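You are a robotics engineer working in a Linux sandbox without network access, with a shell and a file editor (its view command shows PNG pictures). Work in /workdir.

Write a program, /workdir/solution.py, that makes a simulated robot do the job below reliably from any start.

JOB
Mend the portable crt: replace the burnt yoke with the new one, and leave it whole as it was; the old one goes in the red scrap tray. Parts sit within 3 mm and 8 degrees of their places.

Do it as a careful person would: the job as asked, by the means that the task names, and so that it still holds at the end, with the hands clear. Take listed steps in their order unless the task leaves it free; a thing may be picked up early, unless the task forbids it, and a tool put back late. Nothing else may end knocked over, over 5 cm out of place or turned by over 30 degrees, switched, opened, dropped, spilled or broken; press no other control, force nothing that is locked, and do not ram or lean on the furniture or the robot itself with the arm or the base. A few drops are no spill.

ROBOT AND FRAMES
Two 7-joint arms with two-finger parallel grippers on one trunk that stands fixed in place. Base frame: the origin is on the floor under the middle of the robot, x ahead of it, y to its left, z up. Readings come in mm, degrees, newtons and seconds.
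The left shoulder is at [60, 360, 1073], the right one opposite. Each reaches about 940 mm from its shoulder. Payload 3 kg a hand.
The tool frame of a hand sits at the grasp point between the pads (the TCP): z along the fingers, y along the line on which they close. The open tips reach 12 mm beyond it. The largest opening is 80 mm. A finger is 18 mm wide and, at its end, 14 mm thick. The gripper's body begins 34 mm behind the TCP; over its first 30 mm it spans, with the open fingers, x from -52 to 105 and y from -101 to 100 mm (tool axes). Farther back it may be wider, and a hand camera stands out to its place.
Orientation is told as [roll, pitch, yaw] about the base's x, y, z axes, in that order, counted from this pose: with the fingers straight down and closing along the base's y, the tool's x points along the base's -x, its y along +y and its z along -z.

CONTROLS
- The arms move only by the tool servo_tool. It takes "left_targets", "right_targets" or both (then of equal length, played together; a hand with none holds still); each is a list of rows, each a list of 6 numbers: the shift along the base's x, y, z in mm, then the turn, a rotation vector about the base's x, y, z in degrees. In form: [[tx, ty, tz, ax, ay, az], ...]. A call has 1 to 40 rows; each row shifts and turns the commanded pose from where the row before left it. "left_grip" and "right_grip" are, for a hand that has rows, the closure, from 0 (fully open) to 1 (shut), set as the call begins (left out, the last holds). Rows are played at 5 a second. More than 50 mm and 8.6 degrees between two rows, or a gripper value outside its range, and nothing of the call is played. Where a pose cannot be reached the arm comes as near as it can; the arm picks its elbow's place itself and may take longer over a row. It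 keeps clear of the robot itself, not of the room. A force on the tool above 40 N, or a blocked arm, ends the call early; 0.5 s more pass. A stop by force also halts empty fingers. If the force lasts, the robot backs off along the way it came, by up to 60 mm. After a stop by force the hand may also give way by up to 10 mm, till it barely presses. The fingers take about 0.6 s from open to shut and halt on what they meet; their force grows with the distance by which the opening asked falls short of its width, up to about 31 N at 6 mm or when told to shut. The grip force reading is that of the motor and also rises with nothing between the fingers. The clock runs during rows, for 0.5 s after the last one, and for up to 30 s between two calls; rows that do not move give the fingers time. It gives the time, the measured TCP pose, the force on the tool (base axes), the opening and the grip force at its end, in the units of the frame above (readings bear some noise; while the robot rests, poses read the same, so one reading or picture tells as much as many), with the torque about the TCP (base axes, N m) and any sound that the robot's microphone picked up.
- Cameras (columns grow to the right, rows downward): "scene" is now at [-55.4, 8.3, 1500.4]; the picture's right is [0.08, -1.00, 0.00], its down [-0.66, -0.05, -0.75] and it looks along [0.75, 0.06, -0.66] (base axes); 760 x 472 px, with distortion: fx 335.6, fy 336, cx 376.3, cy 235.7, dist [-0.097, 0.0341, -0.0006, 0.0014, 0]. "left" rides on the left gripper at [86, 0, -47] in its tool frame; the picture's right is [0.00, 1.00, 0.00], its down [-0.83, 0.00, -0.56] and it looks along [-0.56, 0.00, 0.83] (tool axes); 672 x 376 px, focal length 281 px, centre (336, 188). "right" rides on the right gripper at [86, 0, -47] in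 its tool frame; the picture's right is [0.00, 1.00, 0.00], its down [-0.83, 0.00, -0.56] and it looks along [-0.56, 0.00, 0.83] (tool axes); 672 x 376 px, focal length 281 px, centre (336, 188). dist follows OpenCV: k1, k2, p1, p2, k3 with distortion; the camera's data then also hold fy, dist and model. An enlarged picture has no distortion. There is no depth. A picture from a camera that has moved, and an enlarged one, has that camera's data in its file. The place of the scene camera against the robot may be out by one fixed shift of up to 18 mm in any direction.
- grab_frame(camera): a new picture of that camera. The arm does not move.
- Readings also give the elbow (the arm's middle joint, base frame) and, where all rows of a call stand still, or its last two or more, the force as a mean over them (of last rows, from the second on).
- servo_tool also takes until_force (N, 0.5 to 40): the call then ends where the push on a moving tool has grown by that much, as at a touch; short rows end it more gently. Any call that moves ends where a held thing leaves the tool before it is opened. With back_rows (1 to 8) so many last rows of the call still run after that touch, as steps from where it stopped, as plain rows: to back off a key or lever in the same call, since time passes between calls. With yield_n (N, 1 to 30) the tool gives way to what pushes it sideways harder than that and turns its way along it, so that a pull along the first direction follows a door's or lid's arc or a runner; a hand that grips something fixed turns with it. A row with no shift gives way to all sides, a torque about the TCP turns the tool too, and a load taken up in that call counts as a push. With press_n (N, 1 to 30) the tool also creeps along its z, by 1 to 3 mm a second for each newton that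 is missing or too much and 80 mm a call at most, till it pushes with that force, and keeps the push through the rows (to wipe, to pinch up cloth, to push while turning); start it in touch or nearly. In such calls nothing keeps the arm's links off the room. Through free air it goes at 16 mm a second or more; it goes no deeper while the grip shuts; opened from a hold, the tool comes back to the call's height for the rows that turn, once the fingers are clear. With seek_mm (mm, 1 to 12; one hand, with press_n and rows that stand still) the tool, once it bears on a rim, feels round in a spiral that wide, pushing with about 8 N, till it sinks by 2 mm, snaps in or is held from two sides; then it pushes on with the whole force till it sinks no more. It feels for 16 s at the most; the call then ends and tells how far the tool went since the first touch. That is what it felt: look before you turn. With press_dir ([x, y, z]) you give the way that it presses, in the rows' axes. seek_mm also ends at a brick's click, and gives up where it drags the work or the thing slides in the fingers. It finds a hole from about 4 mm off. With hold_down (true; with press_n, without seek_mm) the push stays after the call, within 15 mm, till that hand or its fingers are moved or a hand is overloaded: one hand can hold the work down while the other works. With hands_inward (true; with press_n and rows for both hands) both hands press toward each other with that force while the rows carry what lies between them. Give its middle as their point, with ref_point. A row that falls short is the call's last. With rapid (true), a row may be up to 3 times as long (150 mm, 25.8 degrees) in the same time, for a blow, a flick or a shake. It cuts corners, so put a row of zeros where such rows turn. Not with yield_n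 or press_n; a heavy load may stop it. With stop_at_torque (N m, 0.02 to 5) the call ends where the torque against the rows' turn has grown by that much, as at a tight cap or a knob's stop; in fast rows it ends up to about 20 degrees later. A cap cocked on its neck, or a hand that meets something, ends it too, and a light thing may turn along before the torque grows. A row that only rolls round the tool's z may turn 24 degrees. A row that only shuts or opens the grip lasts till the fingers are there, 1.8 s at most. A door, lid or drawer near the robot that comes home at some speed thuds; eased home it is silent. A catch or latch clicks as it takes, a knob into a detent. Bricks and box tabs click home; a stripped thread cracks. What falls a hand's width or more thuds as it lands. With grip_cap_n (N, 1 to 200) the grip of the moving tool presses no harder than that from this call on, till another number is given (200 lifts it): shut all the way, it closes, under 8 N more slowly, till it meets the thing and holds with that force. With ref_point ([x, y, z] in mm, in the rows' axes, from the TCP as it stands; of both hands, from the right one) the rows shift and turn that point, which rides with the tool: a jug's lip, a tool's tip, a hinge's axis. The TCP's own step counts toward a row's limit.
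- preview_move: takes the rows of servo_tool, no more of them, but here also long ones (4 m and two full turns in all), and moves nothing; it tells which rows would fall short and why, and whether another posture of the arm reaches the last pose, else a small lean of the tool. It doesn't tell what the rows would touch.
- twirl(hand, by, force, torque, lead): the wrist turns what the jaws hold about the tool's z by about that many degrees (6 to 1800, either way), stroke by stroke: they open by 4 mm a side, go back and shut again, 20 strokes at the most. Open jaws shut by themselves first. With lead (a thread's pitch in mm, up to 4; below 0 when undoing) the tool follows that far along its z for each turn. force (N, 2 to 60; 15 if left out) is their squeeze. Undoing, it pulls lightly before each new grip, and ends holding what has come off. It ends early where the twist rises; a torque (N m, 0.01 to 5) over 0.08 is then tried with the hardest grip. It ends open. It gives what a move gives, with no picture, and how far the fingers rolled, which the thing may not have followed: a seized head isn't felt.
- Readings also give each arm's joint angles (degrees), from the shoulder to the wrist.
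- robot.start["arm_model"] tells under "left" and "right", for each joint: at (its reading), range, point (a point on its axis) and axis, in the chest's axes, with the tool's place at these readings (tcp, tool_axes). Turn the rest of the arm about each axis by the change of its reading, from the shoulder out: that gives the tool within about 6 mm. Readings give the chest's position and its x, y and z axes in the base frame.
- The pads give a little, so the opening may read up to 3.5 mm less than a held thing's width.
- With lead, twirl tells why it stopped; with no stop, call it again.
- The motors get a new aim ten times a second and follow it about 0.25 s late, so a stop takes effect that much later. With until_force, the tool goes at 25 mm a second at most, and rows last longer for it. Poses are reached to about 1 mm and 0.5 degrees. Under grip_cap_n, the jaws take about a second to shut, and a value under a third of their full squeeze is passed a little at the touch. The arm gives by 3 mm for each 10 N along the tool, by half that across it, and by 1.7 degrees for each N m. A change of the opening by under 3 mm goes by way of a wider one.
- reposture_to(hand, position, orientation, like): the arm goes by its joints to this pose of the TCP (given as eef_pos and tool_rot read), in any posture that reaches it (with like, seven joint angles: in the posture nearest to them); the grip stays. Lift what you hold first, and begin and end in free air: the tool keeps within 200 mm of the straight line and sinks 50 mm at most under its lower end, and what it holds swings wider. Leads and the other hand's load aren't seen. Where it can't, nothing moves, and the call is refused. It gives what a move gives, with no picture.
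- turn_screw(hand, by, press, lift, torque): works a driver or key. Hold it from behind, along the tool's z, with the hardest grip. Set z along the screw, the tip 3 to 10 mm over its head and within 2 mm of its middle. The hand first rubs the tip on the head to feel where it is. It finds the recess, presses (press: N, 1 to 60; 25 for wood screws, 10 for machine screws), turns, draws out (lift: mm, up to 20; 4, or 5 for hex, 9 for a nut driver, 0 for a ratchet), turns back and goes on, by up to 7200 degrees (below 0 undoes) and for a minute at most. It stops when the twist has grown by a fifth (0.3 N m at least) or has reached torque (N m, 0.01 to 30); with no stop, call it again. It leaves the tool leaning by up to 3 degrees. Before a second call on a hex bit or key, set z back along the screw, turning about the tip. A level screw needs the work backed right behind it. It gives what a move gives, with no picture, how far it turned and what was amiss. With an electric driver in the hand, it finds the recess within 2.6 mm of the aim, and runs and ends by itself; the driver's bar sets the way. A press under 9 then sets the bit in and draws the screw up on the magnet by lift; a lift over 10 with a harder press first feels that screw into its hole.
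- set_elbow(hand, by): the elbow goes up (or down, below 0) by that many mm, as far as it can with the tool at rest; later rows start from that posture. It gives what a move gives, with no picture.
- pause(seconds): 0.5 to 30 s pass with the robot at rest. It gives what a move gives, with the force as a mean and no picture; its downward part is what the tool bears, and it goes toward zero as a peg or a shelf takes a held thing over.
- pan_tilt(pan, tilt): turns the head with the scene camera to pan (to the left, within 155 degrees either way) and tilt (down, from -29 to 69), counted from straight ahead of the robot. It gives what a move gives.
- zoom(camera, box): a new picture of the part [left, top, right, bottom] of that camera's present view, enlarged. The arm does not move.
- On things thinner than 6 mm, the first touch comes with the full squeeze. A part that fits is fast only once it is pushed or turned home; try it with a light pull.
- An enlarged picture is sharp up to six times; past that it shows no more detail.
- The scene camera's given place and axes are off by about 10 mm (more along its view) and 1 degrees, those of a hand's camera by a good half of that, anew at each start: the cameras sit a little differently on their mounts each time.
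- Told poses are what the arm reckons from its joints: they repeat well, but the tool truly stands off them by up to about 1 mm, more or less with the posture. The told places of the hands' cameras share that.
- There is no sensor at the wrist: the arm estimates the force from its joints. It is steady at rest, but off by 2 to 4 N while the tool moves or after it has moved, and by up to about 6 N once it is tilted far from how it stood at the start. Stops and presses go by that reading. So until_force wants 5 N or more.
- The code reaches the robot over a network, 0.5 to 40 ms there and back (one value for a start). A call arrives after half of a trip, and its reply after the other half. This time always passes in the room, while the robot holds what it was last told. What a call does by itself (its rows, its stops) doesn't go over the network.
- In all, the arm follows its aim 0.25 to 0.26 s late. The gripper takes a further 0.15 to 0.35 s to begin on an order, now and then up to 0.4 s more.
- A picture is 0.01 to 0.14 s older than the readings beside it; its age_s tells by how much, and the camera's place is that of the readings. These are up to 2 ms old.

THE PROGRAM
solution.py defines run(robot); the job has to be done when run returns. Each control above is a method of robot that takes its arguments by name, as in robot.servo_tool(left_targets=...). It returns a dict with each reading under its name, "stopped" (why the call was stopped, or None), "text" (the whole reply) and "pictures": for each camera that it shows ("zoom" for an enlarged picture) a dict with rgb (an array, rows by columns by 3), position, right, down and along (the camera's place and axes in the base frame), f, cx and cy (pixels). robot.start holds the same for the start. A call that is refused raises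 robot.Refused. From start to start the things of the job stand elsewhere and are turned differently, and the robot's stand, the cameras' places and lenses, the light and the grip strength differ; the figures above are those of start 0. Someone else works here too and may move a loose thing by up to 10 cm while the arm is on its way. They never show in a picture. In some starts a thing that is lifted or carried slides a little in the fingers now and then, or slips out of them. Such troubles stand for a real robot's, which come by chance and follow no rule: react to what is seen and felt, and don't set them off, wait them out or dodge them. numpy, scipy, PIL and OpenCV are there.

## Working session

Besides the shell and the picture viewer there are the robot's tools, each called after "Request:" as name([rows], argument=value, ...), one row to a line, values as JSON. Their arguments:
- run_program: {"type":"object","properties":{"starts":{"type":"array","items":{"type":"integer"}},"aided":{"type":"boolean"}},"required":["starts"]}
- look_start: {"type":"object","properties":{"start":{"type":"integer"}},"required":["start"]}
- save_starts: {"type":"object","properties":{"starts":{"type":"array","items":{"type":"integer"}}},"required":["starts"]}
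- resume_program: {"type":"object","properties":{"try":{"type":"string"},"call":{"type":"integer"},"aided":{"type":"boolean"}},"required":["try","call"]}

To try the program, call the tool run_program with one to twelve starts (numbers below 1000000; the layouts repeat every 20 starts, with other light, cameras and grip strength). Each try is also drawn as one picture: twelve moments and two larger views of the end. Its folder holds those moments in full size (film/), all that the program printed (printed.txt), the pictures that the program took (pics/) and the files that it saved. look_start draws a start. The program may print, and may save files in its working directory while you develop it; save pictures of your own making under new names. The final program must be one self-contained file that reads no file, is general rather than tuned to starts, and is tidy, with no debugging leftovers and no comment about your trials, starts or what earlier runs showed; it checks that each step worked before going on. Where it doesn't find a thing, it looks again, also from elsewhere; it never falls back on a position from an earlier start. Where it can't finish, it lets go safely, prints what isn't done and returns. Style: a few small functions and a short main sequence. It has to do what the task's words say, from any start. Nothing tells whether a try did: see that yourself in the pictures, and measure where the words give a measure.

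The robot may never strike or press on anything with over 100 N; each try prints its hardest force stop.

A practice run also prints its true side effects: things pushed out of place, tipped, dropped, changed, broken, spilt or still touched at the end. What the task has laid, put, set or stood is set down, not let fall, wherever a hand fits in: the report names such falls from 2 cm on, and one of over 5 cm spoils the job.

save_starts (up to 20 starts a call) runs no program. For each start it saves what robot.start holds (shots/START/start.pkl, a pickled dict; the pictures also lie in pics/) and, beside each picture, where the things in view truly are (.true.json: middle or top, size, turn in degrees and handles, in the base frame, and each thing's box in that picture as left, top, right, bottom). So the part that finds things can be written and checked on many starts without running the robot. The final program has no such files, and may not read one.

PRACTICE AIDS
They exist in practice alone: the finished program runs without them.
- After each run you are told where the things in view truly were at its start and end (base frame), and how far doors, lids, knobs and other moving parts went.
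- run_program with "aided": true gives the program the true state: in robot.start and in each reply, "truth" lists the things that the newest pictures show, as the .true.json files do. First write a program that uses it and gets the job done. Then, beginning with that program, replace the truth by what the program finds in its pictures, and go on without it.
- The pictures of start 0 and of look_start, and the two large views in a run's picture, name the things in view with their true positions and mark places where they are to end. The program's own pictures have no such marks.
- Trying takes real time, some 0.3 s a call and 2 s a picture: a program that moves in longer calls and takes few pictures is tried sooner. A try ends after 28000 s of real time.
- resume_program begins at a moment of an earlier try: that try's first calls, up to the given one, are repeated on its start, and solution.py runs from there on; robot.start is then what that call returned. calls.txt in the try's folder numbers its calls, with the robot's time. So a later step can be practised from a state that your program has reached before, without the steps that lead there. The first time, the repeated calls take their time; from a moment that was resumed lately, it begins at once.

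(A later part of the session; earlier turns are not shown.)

```bash
cd /workdir && ls && wc -l *.py
```

```text
aided1.py
bench.py
build.sh
data.py
dbg.py
dev.py
final.py
geo.py
grid.py
hand.py
head.txt
job.py
lib0.py
log.txt
mont.py
parts.py
pics
runs
shots
solution.py
start0
tmp
tune.py
vis.py
   132 aided1.py
   239 bench.py
    10 data.py
    19 dbg.py
    73 dev.py
  1052 final.py
   131 geo.py
    16 grid.py
   139 hand.py
   284 job.py
    55 lib0.py
    12 mont.py
    87 parts.py
  1125 solution.py
    31 tune.py
   165 vis.py
  3570 total
```

```bash
cd /workdir && cat head.txt geo.py vis.py parts.py
```

```text
"""Replaces the burnt yoke of a portable CRT.

The socket board, the three magnet rings and the clamp are taken off the neck and set on the table,
the wedges are drawn back, the burnt yoke goes into the scrap tray, and all is put together again
around the new yoke. Things are found by fitting their edges to the pictures of the hands' cameras.
A hand's pose is the frame that its roll, pitch and yaw tell: z away from the fingertips, the camera at -x.
"""
from contextlib import suppress
from dataclasses import dataclass
from functools import lru_cache, partial
from operator import itemgetter

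import cv2
import numpy as np
from numpy.linalg import inv, norm
from scipy.ndimage import maximum_filter1d
from scipy.spatial import ConvexHull
from scipy.spatial.transform import Rotation

# ---------------------------------------------------------------- poses (4 x 4, mm and degrees)


def pose(x=0.0, y=0.0, z=0.0, yaw=0.0, pitch=0.0, roll=0.0):
    T = np.eye(4)
    T[:3, :3] = Rotation.from_euler("xyz", [roll, pitch, yaw], degrees=True).as_matrix()
    T[:3, 3] = x, y, z
    return T


def moved(T, shift=(0, 0, 0), turn=(0, 0, 0)):
    """T shifted along the base's axes and turned about its own origin."""
    T = T.copy()
    T[:3, :3] = Rotation.from_rotvec(turn, degrees=True).as_matrix() @ T[:3, :3]
    T[:3, 3] += shift
    return T


def raised(T, dz):
    return moved(T, (0, 0, dz))


def at_height(T, z):
    return raised(T, z - T[2, 3])


def apply(T, points):
    return np.asarray(points) @ T[:3, :3].T + T[:3, 3]


def turn_between(A, B):
    return Rotation.from_matrix(B[:3, :3] @ A[:3, :3].T).as_rotvec(degrees=True)


def apart(A, B):
    """Distance and angle between two poses."""
    return norm(A[:3, 3] - B[:3, 3]), norm(turn_between(A, B))


def close_to(A, B, mm, degrees):
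    distance, angle = apart(A, B)
    return distance <= mm and angle <= degrees


def yaw_of(T):
    return np.degrees(np.arctan2(T[1, 0], T[0, 0]))


def levelled(T):
    return pose(*T[:3, 3], yaw=yaw_of(T))


def wrap(angle, middle=0.0):
    return (angle - middle + 180) % 360 - 180 + middle


# ---------------------------------------------------------------- shapes


def box(x0, x1, y0, y1, z0, z1):
    return np.array([(x, y, z) for x in (x0, x1) for y in (y0, y1) for z in (z0, z1)], float)


def drum(radius, z0, z1, top_radius=None):
    sides = int(np.clip(3 * radius, 32, 96))
    angles = np.arange(sides) * 2 * np.pi / sides
    rim = np.c_[np.cos(angles), np.sin(angles), np.zeros(sides)] / np.cos(np.pi / sides)
    return np.r_[rim * radius + (0, 0, z0), rim * (top_radius or radius) + (0, 0, z1)]


def slab(outline, half_width):
    return np.array([(x, y, z) for x, z in outline for y in (-half_width, half_width)], float)


class Shape:
    """Convex solids with points sampled along their edges, and spots of known colour."""

    def __init__(self, solids, **spots):
        self.solids = solids
        self.spots = {colour: np.array(points, float) for colour, points in spots.items()}
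        self.planes, samples = [], []
        for corners in solids:
            hull = ConvexHull(corners)
            self.planes.append(np.unique(hull.equations.round(6), axis=0))
            for face, others in enumerate(hull.neighbors):
                for k, other in enumerate(others):
                    normals = hull.equations[[face, other], :3]
                    if other > face and normals[0] @ normals[1] < 0.9999:
                        a, b = corners[np.delete(hull.simplices[face], k)]
                        count = int(norm(b - a) / 2 + 0.6)
                        samples += [(a + (b - a) * (i + 0.5) / count, (b - a) / norm(b - a), *normals)
                                    for i in range(count)]
        self.points, self.along, self.face_a, self.face_b = np.swapaxes(samples, 0, 1)

    def edges_facing(self, eye):
        """Indices of the edge points that are outline or a sharp front edge, seen from the eye."""
        front_a = np.sum((eye - self.points) * self.face_a, axis=1) > 0
        front_b = np.sum((eye - self.points) * self.face_b, axis=1) > 0
        sharp = np.sum(self.face_a * self.face_b, axis=1) < 0.9
        return np.flatnonzero((front_a != front_b) | front_a & sharp)

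    def hides(self, points, eye):
        hidden = np.zeros(len(points), bool)
        for planes in self.planes:
            outside = points @ planes[:, :3].T + planes[:, 3] + 0.1
            slope = (eye - points) @ planes[:, :3].T + 1e-9
            enters = np.where(slope < 0, -outside / slope, 0).max(axis=1).clip(0)
            leaves = np.where(slope > 0, -outside / slope, 1).min(axis=1).clip(max=1)
            hidden |= enters < leaves
        return hidden

    def distance(self, points):
        """About how far the nearest of the points is from the shape; below 0 inside it."""
        return min((points @ planes[:, :3].T + planes[:, 3]).max(axis=1).min() for planes in self.planes)


def distance_between(shape_a, A, shape_b, B):
    return min(shape_a.distance(apply(inv(A) @ B, shape_b.points[::3])),
               shape_b.distance(apply(inv(B) @ A, shape_a.points[::3])))
from geo import *  # BUILD

# ---------------------------------------------------------------- seeing

HUES = {"red": (0, 12, 0.45), "green": (130, 50, 0.1), "purple": (290, 45, 0.15),
        "yellow": (48, 16, 0.35), "white": (0, 180, None)}  # hue, its tolerance, least saturation


class View:
    """A picture, its camera's pose, and the known things that hide parts of the scene."""

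    def __init__(self, picture, mount=np.eye(4), blockers=()):
        self.focal = np.array([picture["f"], picture.get("fy", picture["f"])])
        self.centre = np.array([picture["cx"], picture["cy"]]) - 0.5
        self.rgb = np.float32(picture["rgb"])
        if "dist" in picture:
            lens = np.array([[self.focal[0], 0, self.centre[0]], [0, self.focal[1], self.centre[1]], [0, 0, 1]])
            self.rgb = cv2.undistort(self.rgb, lens, np.array(picture["dist"], float))
        told = np.eye(4)
        told[:3] = np.transpose([picture[key] for key in ("right", "down", "along", "position")])
        self.T = told @ mount
        self.eye = self.T[:3, 3]
        self.blockers = list(blockers)
        self.smooth = cv2.GaussianBlur(self.rgb, (0, 0), 1.0)
        self.slopes = [cv2.Sobel(self.smooth, -1, dx, 1 - dx, scale=1 / 8) for dx in (1, 0)]
        self.maps = {}

    def project(self, points):
        local = apply(inv(self.T), points)
        return local[..., :2] / local[..., 2:].clip(1) * self.focal + self.centre

    def ray(self, pixel):
        flat = (np.asarray(pixel) - self.centre) / self.focal
        return flat @ self.T[:3, :2].T + self.T[:3, 2]

    def on_level(self, pixel, z):
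        ray = self.ray(pixel)
        return self.eye + ray * (z - self.eye[2]) / ray[..., 2:]

    def mm_per_pixel(self, T):
        return max(1, (T[:3, 3] - self.eye) @ self.T[:3, 2]) / self.focal[0]

    def shows(self, points, shape, T):
        """Which of the points of a shape at T are in the picture and not hidden."""
        points = apply(T, points)
        pixels = self.project(points)
        shown = np.all((pixels > 2) & (pixels < np.array(self.rgb.shape[1::-1]) - 3), axis=1)
        for blocker, place in [(shape, T)] + self.blockers:
            shown[shown] = ~blocker.hides(apply(inv(place), points[shown]), apply(inv(place), self.eye))
        return shown

    def edges(self, shape, T):
        """Indices of the shape's edge points that should be in sight."""
        index = shape.edges_facing(apply(inv(T), self.eye))
        return index[self.shows(shape.points[index], shape, T)]

    def trace(self, shape, T, index):
        """Pixels of these edge points and the directions across their edges."""
        pixels = self.project(apply(T, shape.points[index]))
        along = self.project(apply(T, shape.points[index] + 0.1 * shape.along[index])) - pixels
        return pixels, along[:, ::-1] * (1, -1) / (norm(along, axis=1, keepdims=True) + 1e-12)

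    def colour_map(self, colour):
        if colour not in self.maps:
            hue, saturation, value = cv2.split(cv2.cvtColor(self.smooth, cv2.COLOR_RGB2HSV))
            middle, tolerance, least = HUES[colour]
            vivid = saturation > least if least else (saturation < 0.3) & (value > 70)
            self.maps[colour] = np.float32(vivid & (abs(wrap(hue - middle)) <= tolerance) & (value > 15))
        return self.maps[colour]

    def coarse_map(self, kind, shrink):
        """Evidence for a colour, or for edges in one of eight directions, in a shrunk picture."""
        if (kind, shrink) not in self.maps:
            source = self.colour_map(kind) if kind in HUES else self.rgb
            small = cv2.resize(source, None, fx=1 / shrink, fy=1 / shrink, interpolation=cv2.INTER_AREA)
            if kind not in HUES:
                slopes = [cv2.Sobel(small, -1, dx, 1 - dx, scale=1 / 8) for dx in (1, 0)]
                strength = edge_strength(*slopes, np.cos(kind * np.pi / 8), np.sin(kind * np.pi / 8))
                small = saturate(strength, 1.5 + 0.03 * small.mean(axis=2))
            self.maps[kind, shrink] = cv2.GaussianBlur(small, (0, 0), 0.8)
        return self.maps[kind, shrink]


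def saturate(strength, knee):
    return strength ** 2 / (strength ** 2 + knee ** 2)


def edge_strength(slope_u, slope_v, cos, sin):
    across = norm(slope_u * cos + slope_v * sin, axis=-1)
    along = norm(slope_v * cos - slope_u * sin, axis=-1)
    return np.float32((across - 1.5 * along).clip(0) / np.sqrt(3))


def sample(image, pixels):
    pixels = np.float32(pixels)
    return cv2.remap(image, pixels[..., 0], pixels[..., 1], cv2.INTER_LINEAR)


def slide_match(view, shape, T, reach):
    """Slides the shape's picture by up to reach mm; gives the best score and its pose."""
    shrink = max(1, round(0.6 / view.mm_per_pixel(T)))
    span = int(reach / view.mm_per_pixel(T) / shrink) + 1
    pixels, across = view.trace(shape, T, view.edges(shape, T))
    if len(pixels) < 15:
        return 0, T
    directions = np.round(np.arctan2(across[:, 1], across[:, 0]) * 8 / np.pi).astype(int) % 8
    votes = [(kind, pixel, 1 / (len(pixels) + 10)) for kind, pixel in zip(directions, pixels)]
    for colour, spots in shape.spots.items():
        shown = view.project(apply(T, spots[view.shows(spots, shape, T)]))
        votes += [(colour, pixel, 0.15 / len(shown)) for pixel in shown]
    score = np.zeros((2 * span + 1, 2 * span + 1), np.float32)
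    for kind, pixel, weight in votes:
        score += weight * cv2.getRectSubPix(view.coarse_map(kind, shrink), score.shape, (pixel + 0.5) / shrink - 0.5)
    _, best, _, place = cv2.minMaxLoc(score)
    pixel = view.project(T[:3, 3]) + (np.array(place) - span) * shrink
    return best, moved(T, view.on_level(pixel, T[2, 3]) - T[:3, 3])


def nearest_edges(view, pixels, across, width):
    """For each pixel the offset to the likeliest picture edge across it, and how sure that is."""
    steps = np.arange(-np.ceil(2 * width) - 1, np.ceil(2 * width) + 2)
    lines = pixels[:, None] + steps[:, None] * across[:, None]
    strength = edge_strength(*[sample(slope, lines) for slope in view.slopes], *across.T[:, :, None, None])
    before, here, after = strength[:, :-2], strength[:, 1:-1], strength[:, 2:]
    knee = 1 + 0.015 * sample(view.smooth, lines[:, 1:-1]).mean(axis=2)
    sure = saturate(here, knee) * (here > before) * (here >= after)
    offset = steps[1:-1] + ((after - before) / (4 * here - 2 * before - 2 * after + 1e-6)).clip(-0.5, 0.5)
    best = np.arange(len(pixels)), np.argmax(sure * np.exp(-0.5 * (offset / width) ** 2), axis=1)
    return offset[best], sure[best]


def refine(view, shape, T, slack):
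    """Draws the shape's edges onto the picture's. slack is how far T may be out: shifts, then turns.
    Gives the share of the edges that were found, and the pose."""
    start, found = T, 0
    for mm in np.geomspace(max(1.5, np.ptp(shape.points[:, 2]) * np.radians(slack[3])), 0.35, 8):
        width = max(mm / view.mm_per_pixel(T), 0.5 + mm)
        index = view.edges(shape, T)
        if len(index) < 15:
            return 0, T
        pixels, across = view.trace(shape, T, index)
        offset, sure = nearest_edges(view, pixels, across, width)
        nudged = [view.project(apply(moved(T, d[:3], d[3:]), shape.points[index])) for d in np.eye(6) * 0.01]
        effect = np.sum((nudged - pixels) * across, axis=2).T / 0.01
        gone = np.r_[T[:3, 3] - start[:3, 3], turn_between(start, T)]
        stiff, step = 1 / np.square(slack), np.zeros(6)
        for _ in range(4):
            agree = sure / (1 + ((offset - effect @ step) / width) ** 2) ** 2
            weighed = effect.T * agree / width ** 2
            step = np.linalg.solve(weighed @ effect + np.diag(stiff), weighed @ offset - stiff * gone)
        T, found = moved(T, step[:3], step[3:]), np.mean(sure * (abs(offset - effect @ step) < width))
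    return found, T


def colour_share(view, shape, T, colour):
    spots = shape.spots[colour]
    pixels = view.project(apply(T, spots[view.shows(spots, shape, T)]))
    return sample(view.colour_map(colour), pixels[None]).mean() if len(pixels) else 0


def match(view, shape, guesses, reach, slack):
    """The pose near one of the guesses that fits the picture best, with its score."""
    rough = sorted((slide_match(view, shape, T, reach) for T in guesses), key=lambda hit: -hit[0])
    fine = [refine(view, shape, T, slack) for _, T in rough[:4]]
    return max(fine, key=lambda hit: hit[0] + 0.2 * sum(colour_share(view, shape, hit[1], c) for c in shape.spots))
from vis import *  # BUILD

# ---------------------------------------------------------------- the things
# Each has its origin in the middle of its underside, with x toward its red mark.

TABLE_HEIGHT = 740  # roughly; the tube's measured pose gives the rest
NECK_TOP = 237
SLANT = 48  # a hand that leans so far lets the neck pass in front of its palm


def fingers(gap):
    def section(half_width, inner, outer, z):
        return [(x, gap / 2 + y, z) for x in (-half_width, half_width) for y in (inner, outer)]

    pad = section(6.7, 0, 10.9, -11.1) + section(9, 0, 9.6, 6)
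    plate = section(6.7, 10.9, 16, -11.1) + section(9, 9.6, 14.6, 6)
    shank = section(9, 8.5, 15.7, 6) + section(10.4, 16.4, 24.6, 21)
    return [np.array(solid) * (1, side, 1) for solid in (pad, plate, shank) for side in (-1, 1)]


def ring_shape(colour):
    tabs = [apply(pose(yaw=yaw), box(20.6, 31.7, -3.4, 3.4, 4, 5)) for yaw in (-30, 30)]
    band = drum(18, 8, 8)[:32:4]
    return Shape([drum(20.9, 2, 8), drum(15, 8, 9.8), drum(12.7, 9.75, 9.81)] + tabs, **{colour: band})


HAND_BODY = [slab([(-18, 35), (18, 35), (32, 60), (32, 105), (-32, 105), (-32, 60)], 101),
             box(18, 52, -18, 18, 45, 84), slab([(-68, 28), (-107, 28), (-107, 72), (-68, 72), (-33, 100)], 22),
             box(-48, 48, -48, 48, 105, 170), box(-75, 75, -75, 75, 170, 290)]
YOKE_SOLIDS = [drum(53.1, 0, 4), drum(44.9, 4, 45, 25), drum(27.1, 46, 54), drum(12.6, 53.95, 54.01),
               box(27.2, 30.9, -16.3, 16.3, 37, 53.6), box(45, 53, -2, 2, 4, 4.3)]
NECK_SOLIDS = [drum(9.6, 221.7, 222), drum(6, 222, 232), drum(6, 232, 234, 4.7)]
STRIPE = np.linspace((62, 0, 101), (78, 0, 93), 6)  # the funnel's red mark
YOKE = Shape(YOKE_SOLIDS, red=[(x, 0, 4.3) for x in (47, 49, 51)])
CLAMP = Shape([drum(16.3, 0, 10), drum(12.5, 9.95, 10.01), box(3.4, 4.6, 15.7, 27.2, 0.5, 9.5),
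               box(-4.6, -3.4, 15.7, 27.2, 0.5, 9.5)])
BOARD = Shape([box(-27, 27, -27, 27, 14.4, 16), box(-9.8, 9.8, -12.8, 12.8, 16, 28.3), drum(12.5, 0, 14.4),
               box(23, 27.2, -9.1, 9.1, 16, 16.3)],
              red=[(25, y, 16.3) for y in (-6, 0, 6)], green=box(-12, 12, -23, 23, 16, 16))
WEDGE = Shape([box(-15.7, -10.5, -7, 7, 8.5, 12.5),
               slab([(-10.5, 12.5), (-3.4, 12.5), (17.8, -1.8), (14.2, -17), (-10.5, -10)], 7)])
BARE_NECK = Shape(NECK_SOLIDS)
YOKED_NECK = Shape(NECK_SOLIDS + [solid + (0, 0, 117) for solid in YOKE_SOLIDS[:3]])
GLASS = Shape([drum(11.3, 105, 222), drum(6.5, 222, NECK_TOP)])
FUNNEL = Shape([np.r_[box(-96, 96, -122, 122, 0, 50), drum(85, 0, 90)[::4], drum(40, 0, 108)[::4]]])
TRAY = Shape([box(-86, 86, -86, 86, 0, 32)])
WEDGE_GRIP = pose(3, 0, 18, yaw=180)
WEDGE_DRAWN = pose(8.6, 0, -2.8)  # down the funnel's slope, just clear of the yoke's flange


@dataclass(eq=False)
class Part:
    name: str
    shape: Shape
    seat: np.ndarray  # its pose on the tube
    width: float  # between the pads
    radius: float = 0  # of the room that it takes
    hold: float = 0  # height of the fingertips above its underside
    side: float = 0  # from where the hand comes, counted from the mark
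    latches: bool = False
    least_score: float = 0.55  # share of its edges that a picture has to show
    colours: tuple = ()  # that it is told by
    T: np.ndarray = None  # where it was last known to be
    lost: bool = False  # whether it fell from there

    def slanted_grip(self, turn=0):
        return pose(yaw=self.side + turn) @ pose(2.9, 0, self.hold + 14.7, pitch=SLANT)

    def upright_grip(self, turn):
        return pose(z=self.hold + 12, yaw=self.side + turn)


def yoke(name):
    return Part(name, YOKE, pose(z=117), width=54, radius=54, hold=46.5, least_score=0.42)


def neck_parts():
    """In the order in which they go on."""
    rings = [Part(f"{colour} ring", ring_shape(colour), pose(z=z), width=41, radius=33, hold=1.2, colours=(colour,))
             for colour, z in (("yellow", 182), ("purple", 192), ("white", 202))]
    return [Part("clamp", CLAMP, pose(z=172), width=32, radius=28, hold=1.2, side=-90, latches=True), *rings,
            Part("socket board", BOARD, pose(z=224), width=26, radius=39, hold=18, latches=True, colours=("green",))]


def wedges():
    return [Part(f"wedge at {yaw} degrees", WEDGE, pose(yaw=yaw) @ pose(65, 0, 113), width=14, least_score=0.4)
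            for yaw in (-60, 180, 60)]
```

```bash
cd /workdir && cat hand.py bench.py
```

```text
from parts import *  # BUILD

# ---------------------------------------------------------------- a hand

STILL = [[0.0] * 6]
EASY_POSTURE = [0, -20, 0, 125, 0, 75, 0]


class Mishap(Exception):
    """A step went wrong and may be tried again."""


class Failure(Exception):
    """The job cannot go on."""


class Hand:
    def __init__(self, robot, side):
        self.robot, self.side = robot, side
        self.outward = 1 if side == "left" else -1
        self.shoulder = np.add(robot.start["chest position"], robot.start["arm_model"][side]["point"][0])
        self.rest = pose(*(self.shoulder + (390, 40 * self.outward, 80)))
        self.read(robot.start)
        self.frame = View(robot.start["pictures"][side])
        self.frame_from = self.T
        self.mount = np.eye(4)  # how the camera sits against its told place
        self.part = self.grip = None  # what is held, and the hand's pose in that part's frame

    def read(self, reply):
        roll, pitch, yaw = reply[f"{self.side}_tool_rot"]
        self.T = pose(*reply[f"{self.side}_eef_pos"], yaw, pitch, roll)
        self.gap = reply[f"{self.side}_finger_gap"]
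        self.heard = reply.get("text", "")

    def bearing(self, T):
        x, y, _ = T[:3, 3] - self.shoulder
        return np.degrees(np.arctan2(y, x))

    def twist(self, T):
        """The hand's yaw against the arm's direction, alike for both arms, in the wrist's range."""
        return wrap((yaw_of(T) - self.bearing(T)) * self.outward, -25)

    def strain(self, T):
        """0 for an easy pose of the wrist, over 1 for one near a limit or in line with the forearm."""
        twist = self.twist(T)
        if T[2, 2] > 0.9:
            return abs(twist + 45) / 150
        return max((abs(twist) - 130) / (24 if twist < 0 else 15), (130 - abs(twist)) / 60)

    def line(self, start, goal, step, turn=7):
        ends = []
        for T in (start, goal):
            roll, pitch, _ = Rotation.from_matrix(T[:3, :3]).as_euler("xyz", degrees=True)
            ends.append(np.r_[T[:3, 3], self.bearing(T) + self.twist(T) * self.outward, pitch, roll])
        way = ends[1] - ends[0]
        count = int(max(norm(way[:3]) / step, norm(way[3:]) / turn)) + 1
        return [pose(*place) for place in np.linspace(*ends, count + 1)[1:]]

    def rows(self, goals, step, turn=8):
        T, rows = self.T, []
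        for goal in goals:
            for place in self.line(T, goal, step, turn):
                row = np.r_[place[:3, 3] - T[:3, 3], turn_between(T, place)].round(1)
                rows.append(row.tolist())
                T = moved(T, row[:3], row[3:])
        return rows

    def can_reach(self, *goals):
        reply = self.robot.preview_move(**{f"{self.side}_targets": self.rows(goals, 150, 20)[:40]})
        return "fall short" not in reply["text"]

    def play(self, rows, **options):
        reply = self.robot.servo_tool(**{f"{self.side}_targets": rows}, **options)
        self.read(reply)
        if self.part:
            self.part.T = self.T @ inv(self.grip)
            if self.gap < self.part.width - 5 or "left the tool" in reply["text"]:
                name, self.part.lost, self.part = self.part.name, True, None
                raise Mishap(f"the {name} slipped out of the fingers")
        return reply["stopped"]

    def move(self, *goals, step=45, feel=None):
        """Goes through the poses at step mm a row. With feel (N) it ends at a touch, and tells so."""
        rows = self.rows(goals, step) + STILL
        for first in range(0, len(rows), 40):
            stopped = self.play(rows[first:first + 40], **({"until_force": feel} if feel else {}))
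            if stopped and feel:
                return True
            if stopped or "out of reach" in self.heard:
                raise Mishap(f"the {self.side} hand was held up: {stopped or 'out of reach'}")
        return False

    def place(self, goal, step=10):
        """Moves, and makes up for what the move was out."""
        for _ in range(3):
            self.move(goal, step=step)
            if close_to(self.T, goal, 0.7, 1):
                return

    def set_gap(self, gap):
        self.part = None
        if abs(min(gap, 80) - self.gap) > 1:
            self.play(STILL * 4, **{f"{self.side}_grip": 1 - min(gap, 80) / 80})

    def grasp(self, part):
        grip = inv(part.T) @ self.T
        self.set_gap(0)
        if abs(self.gap - part.width) > 3:
            raise Mishap(f"the fingers shut to {self.gap} mm, which is not the {part.name}")
        self.part, self.grip = part, grip

    def relax(self):
        self.read(self.robot.reposture_to(hand=self.side, position=self.rest[:3, 3].tolist(),
                                          orientation=[0, 0, 0], like=EASY_POSTURE))

    def view(self, around=None, radius=0):
        """A new picture: whole, or enlarged around a pose."""
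        if around is None:
            picture = self.robot.grab_frame(camera=self.side)["pictures"][self.side]
        else:
            corners = apply(self.frame_from @ inv(self.T) @ around, drum(radius, 0, 0))
            pixels = self.frame.project(corners).clip(0, self.frame.rgb.shape[1::-1]).astype(int)
            part = pixels.min(axis=0).tolist() + pixels.max(axis=0).tolist()
            picture = self.robot.zoom(camera=self.side, box=part)["pictures"]["zoom"]
        return View(picture, self.mount, [(Shape(fingers(self.gap)), self.T)])

    def correct_mount(self, view, seen, true):
        self.mount = self.mount @ inv(view.T) @ true @ inv(seen) @ view.T

    def find_own_fingers(self):
        """With the camera looking down, its picture of the fingers tells how it sits on the hand."""
        self.set_gap(80)
        view = self.view(self.T, 75)
        view.blockers = []
        guesses = [raised(self.T, dz) for dz in range(-28, 29, 2)]
        score, seen = match(view, Shape(fingers(80)), guesses, 22, (3, 3, 3, 0.1, 0.1, 0.5))
        if score > 0.45:
            self.correct_mount(view, seen, self.T)
        return score > 0.45
from hand import *  # BUILD

# ---------------------------------------------------------------- the bench: what lies where

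TURNS = (0, 15, -15, 28, -28)  # by which a grip may differ from a part's own side
LYING_FREE = (3, 3, 4, 4, 4, 4)
LYING_FLAT = (3, 3, 0.2, 0.1, 0.1, 4)


def spun(T, step):
    return [T @ pose(yaw=yaw) for yaw in range(0, 360, step)]


@lru_cache
def hand_shape(gap):
    return Shape(HAND_BODY + fingers(gap))


class Bench:
    def __init__(self, robot):
        self.left, self.right = Hand(robot, "left"), Hand(robot, "right")
        self.hand = self.left  # the one at work
        self.burnt, self.new = yoke("burnt yoke"), yoke("new yoke")
        self.stack, self.wedges = neck_parts(), wedges()
        self.parts = [self.burnt, self.new] + self.stack + self.wedges
        self.tube = None
        self.table = TABLE_HEIGHT
        self.fixtures = {}  # name: (shape, pose)
        self.bare = None  # spots of the table: x, y and the room around them

    def home(self, part):
        return self.tube @ part.seat

    def on_tube(self, part):
        return part.T is not None and part.T[2, 3] > self.table + 40 and part is not self.hand.part

    def others(self, part):
        return [(other.shape, other.T) for other in self.parts if other is not part and other.T is not None]

    def set_tube(self, T):
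        for part in filter(self.on_tube, self.parts):
            part.T = T @ inv(self.tube) @ part.T
        self.tube = T
        self.fixtures.update(funnel=(FUNNEL, T), glass=(GLASS, T))

    # ---- getting about

    def room(self, T, gap, part=None, grip=None):
        """How far the hand at T, and the part if it is held by that grip, stay from other things."""
        bodies = [(hand_shape(round(gap)), T)] + ([] if grip is None else [(part.shape, T @ inv(grip))])
        things = self.others(part) + list(self.fixtures.values())
        return min((distance_between(*body, *thing) for body in bodies for thing in things), default=np.inf)

    def lifted_clear(self, T, margin=20):
        hand = self.hand
        T = at_height(T, max(T[2, 3], self.table + 15 + margin + (hand.part.hold if hand.part else 0)))
        while (room := self.room(T, hand.gap, hand.part, hand.grip if hand.part else None)) < margin:
            T = raised(T, max(6, margin - room))
        return T

    def travel(self, goal):
        """Goes there low over what is in the way; an empty hand makes a wide turn upright."""
        hand = self.hand
        path = hand.line(hand.T, goal, 30)
        if abs(hand.twist(goal) - hand.twist(hand.T)) > 100 and not hand.part:
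            middle = levelled(path[len(path) // 2])
            path = hand.line(hand.T, middle, 30) + hand.line(middle, goal, 30)
        path = [hand.T] + path
        heights = maximum_filter1d([self.lifted_clear(T)[2, 3] for T in path], 3)
        heights = np.minimum(np.maximum.accumulate(heights), np.maximum.accumulate(heights[::-1])[::-1])
        hand.move(*map(at_height, path, heights), goal)

    def withdraw(self):
        """Takes the hand at work to its rest, and its arm to an easy posture."""
        with suppress(Mishap):
            self.travel(self.hand.rest)
        if self.hand.T[2, 3] > self.table + 330:
            self.hand.relax()

    def use(self, hand):
        if hand is not self.hand:
            self.withdraw()
            self.hand = hand

    def overlook(self, x, y, height=420):
        """Takes the camera over that place, looking straight down."""
        self.travel(pose(x, y, self.table + height, yaw=-90 * self.hand.outward, pitch=34))

    def viewpoint(self, T, side=0, height=70):
        """A pose that shows what is at T, from the given side of it if the wrist allows."""
        hand = self.hand
        yaws = [yaw_of(T) + side + turn for turn in TURNS] + [hand.bearing(T) - 110 * hand.outward]
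        poses = [pose(*T[:3, 3], yaw) @ pose(45, 0, height, pitch=SLANT) for yaw in yaws]
        return self.lifted_clear(next(T for T in poses if hand.strain(T) < 0.8))

    # ---- finding things

    def look(self, T, radius, part=None):
        view = self.hand.view(T, radius)
        view.blockers += self.others(part) + ([(GLASS, self.tube)] if part and self.tube is not None else [])
        return view

    def ground(self, x, y):
        """The pose of a thing that lies at that place, on the table or on the funnel."""
        local = apply(inv(self.tube), (x, y, self.table))
        planes = FUNNEL.planes[0][FUNNEL.planes[0][:, 2] > 0.1]
        heights = -(planes[:, :3] @ local + planes[:, 3]) / planes[:, 2]
        if FUNNEL.distance(local[None]) > 1:
            return pose(x, y, self.table)
        lean = np.cross((0, 0, 1), self.tube[:3, :3] @ planes[heights.argmin(), :3])
        return moved(pose(x, y, self.table + heights.min()), turn=np.degrees(lean))

    def is_part(self, view, part, score, T):
        """Whether a fit is good, has the part's colours and isn't another part."""
        return (score > part.least_score and all(colour_share(view, part.shape, T, c) > 0.4 for c in part.colours)
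                and not any(apart(T, place)[0] < 5 + 0.1 * part.radius for _, place in self.others(part)))

    def sightings(self, view, part, around, reach, ground):
        """Poses within reach of a place at which the picture may show the part, the likeliest first."""
        steps = np.arange(-reach, reach + 1, 70)
        places = [ground(around[0] + x, around[1] + y) for x in steps for y in steps]
        rough = [max((slide_match(view, part.shape, T, 42) for T in spun(place, 24)), key=itemgetter(0))
                 for place in places]
        hits = [match(view, part.shape, spun(ground(*T[:2, 3]), 12), 12, LYING_FREE)
                for _, T in sorted(rough, key=itemgetter(0))[-8:]]
        return [T for score, T in sorted(hits, key=itemgetter(0), reverse=True)
                if self.is_part(view, part, 1.3 * score, T)]

    def inspect(self, part, guess):
        """Looks closely at that place. Gives the part's pose if it is there."""
        self.travel(self.viewpoint(guess, part.side, part.hold + 70))
        view = self.look(raised(guess, part.hold / 2), part.radius + 25, part)
        _, T = match(view, part.shape, spun(guess, 15), 25, LYING_FREE)
        score, T = match(view, part.shape, spun(T, 6), 3, LYING_FREE)
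        offset = inv(guess) @ T
        flat_score, flat = refine(view, part.shape, guess @ at_height(levelled(offset), 0), LYING_FLAT)
        if abs(offset[2, 3]) < 2.5 and flat_score > 0.93 * score:
            T = flat
        return T if self.is_part(view, part, score, T) else None

    def likely_places(self, part):
        x, y = self.tube[:2, 3]
        lookouts = [(x - 60, y + 330 * self.hand.outward), (x - 40, y), (x - 120, y + 500 * self.hand.outward),
                    (x + 60, y + 170 * self.hand.outward), (x - 150, y - 120 * self.hand.outward)]
        if part.T is not None:
            lookouts.insert(0, part.T[:2, 3])
            if not part.lost:
                yield part.T
            elif norm(part.T[:2, 3] - (x, y)) < 30:
                yield self.home(part)
        part.T = None
        for lookout in lookouts:
            self.overlook(*lookout, height=320)
            yield from self.sightings(self.look(None, 0, part), part, lookout, 210, self.ground)[:2]

    def locate(self, part):
        self.hand.set_gap(80)
        for guess in self.likely_places(part):
            if (T := self.inspect(part, guess)) is not None:
                part.T, part.lost = T, False
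                return
        raise Failure(f"the {part.name} is nowhere to be seen")

    def measure_tube(self):
        """Finds the neck anew from where the hand is, and the red stripe if nothing is held."""
        yoked = self.on_tube(self.burnt) or self.on_tube(self.new)
        view = self.look(raised(self.tube, 150 if yoked else 200), 85 if yoked else 50)
        view.blockers = [blocker for blocker in view.blockers if not (yoked and blocker[0] is YOKE)]
        score, T = match(view, YOKED_NECK if yoked else BARE_NECK, [self.tube], 30, (3, 3, 0.1, 0.01, 0.01, 0.01))
        if score < 0.3:
            raise Mishap("the tube's neck isn't where it was")
        turns = np.arange(-30, 30, 0.25)
        stripes = [apply(T @ pose(yaw=turn), STRIPE) for turn in turns]
        red = sample(view.colour_map("red"), view.project(stripes)).sum(axis=1)
        if red.max() > len(STRIPE) / 2 and not self.hand.part:
            T = T @ pose(yaw=np.average(turns, weights=red))
        self.set_tube(at_height(levelled(T), self.table))

    def measure_grip(self):
        """Sees how the held part sits in the fingers now."""
        hand, part = self.hand, self.hand.part
        view = hand.view(raised(part.T, part.hold / 2), part.radius + 12)
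        guesses = [raised(part.T, dz) for dz in (0, -3, -6)]
        score, T = match(view, part.shape, guesses, 8, (3, 3, 4, 4, 4, 3))
        if score < 0.8 * part.least_score:
            raise Mishap(f"the {part.name} doesn't sit well in the fingers")
        part.T, hand.grip = T, inv(T) @ hand.T

    def survey(self):
        """Looks over this hand's side of the table for bare wood, the leaflet, the tray and loose parts."""
        hand, (x, y) = self.hand, self.tube[:2, 3]
        self.overlook(x - 60, y + 300 * hand.outward)
        hand.set_gap(0)
        view = hand.view()
        grid = np.stack(np.meshgrid(x + np.arange(-260, 400, 2.0), y + np.arange(0, 660, 2.0) * hand.outward,
                                    [self.table]), axis=-1)[:, :, 0]
        wood = bare_wood(view, grid)
        room = 2 * cv2.distanceTransform(np.uint8(wood), cv2.DIST_L2, 5)
        self.bare = np.dstack([grid[..., :2], room])[::12, ::12].reshape(-1, 3)
        self.fixtures.update(find_leaflet(view, grid, wood, x + 90) if hand is self.left else find_tray(view, self.table))
        for part in self.parts:
            if part.T is not None and not self.on_tube(part) and (part.T[1, 3] - y) * hand.outward > 150:
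                if match(view, part.shape, [part.T], 8, LYING_FLAT)[0] < 0.7 * part.least_score:
                    part.T = (self.sightings(view, part, part.T[:2, 3], 105, self.ground) + [part.T])[0]


def largest_patch(mask):
    _, labels, stats, _ = cv2.connectedComponentsWithStats(np.uint8(mask), connectivity=4)
    return labels == 1 + np.argmax(np.r_[stats[1:, cv2.CC_STAT_AREA], 0])


def bare_wood(view, grid):
    """The widest stretch of the grid on which the picture has no edges."""
    pixels = view.project(grid)
    light = sample(view.smooth, pixels).max(axis=2)
    slope = np.hypot(*[norm(sample(slope, pixels), axis=2) for slope in view.slopes])
    plain = (slope < 0.06 * (light + 20)) & (light > 25)
    return largest_patch(cv2.morphologyEx(np.uint8(plain), cv2.MORPH_OPEN, np.ones((9, 9))))


def find_leaflet(view, grid, wood, beyond):
    """The leaflet is the large white patch behind the work; it leans away from the robot."""
    colours = sample(view.smooth, view.project(grid))
    red, _, blue = np.moveaxis(colours / np.median(colours[wood], axis=0), 2, 0)
    patch = largest_patch((blue > 1.4) & (blue > 1.25 * red) & (grid[..., 0] > beyond) & ~wood)
    if patch.sum() < 1500:
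        return {}
    foot = grid[patch][cv2.convexHull(np.float32(grid[patch][:, :2]), returnPoints=False).ravel()]
    return {"leaflet": (Shape([np.r_[foot, foot + (60, 0, 270)]]), np.eye(4))}


def find_tray(view, table):
    """The tray's rim is the outline of the large red patch."""
    rim = view.on_level(np.argwhere(largest_patch(view.colour_map("red")))[:, ::-1], table + 32)
    if len(rim):
        middle, sides, yaw = cv2.minAreaRect(np.float32(rim[:, :2]))
        if 145 < min(sides) and max(sides) < 190:
            return {"tray": (TRAY, pose(*middle, table, yaw))}
    return {}
```

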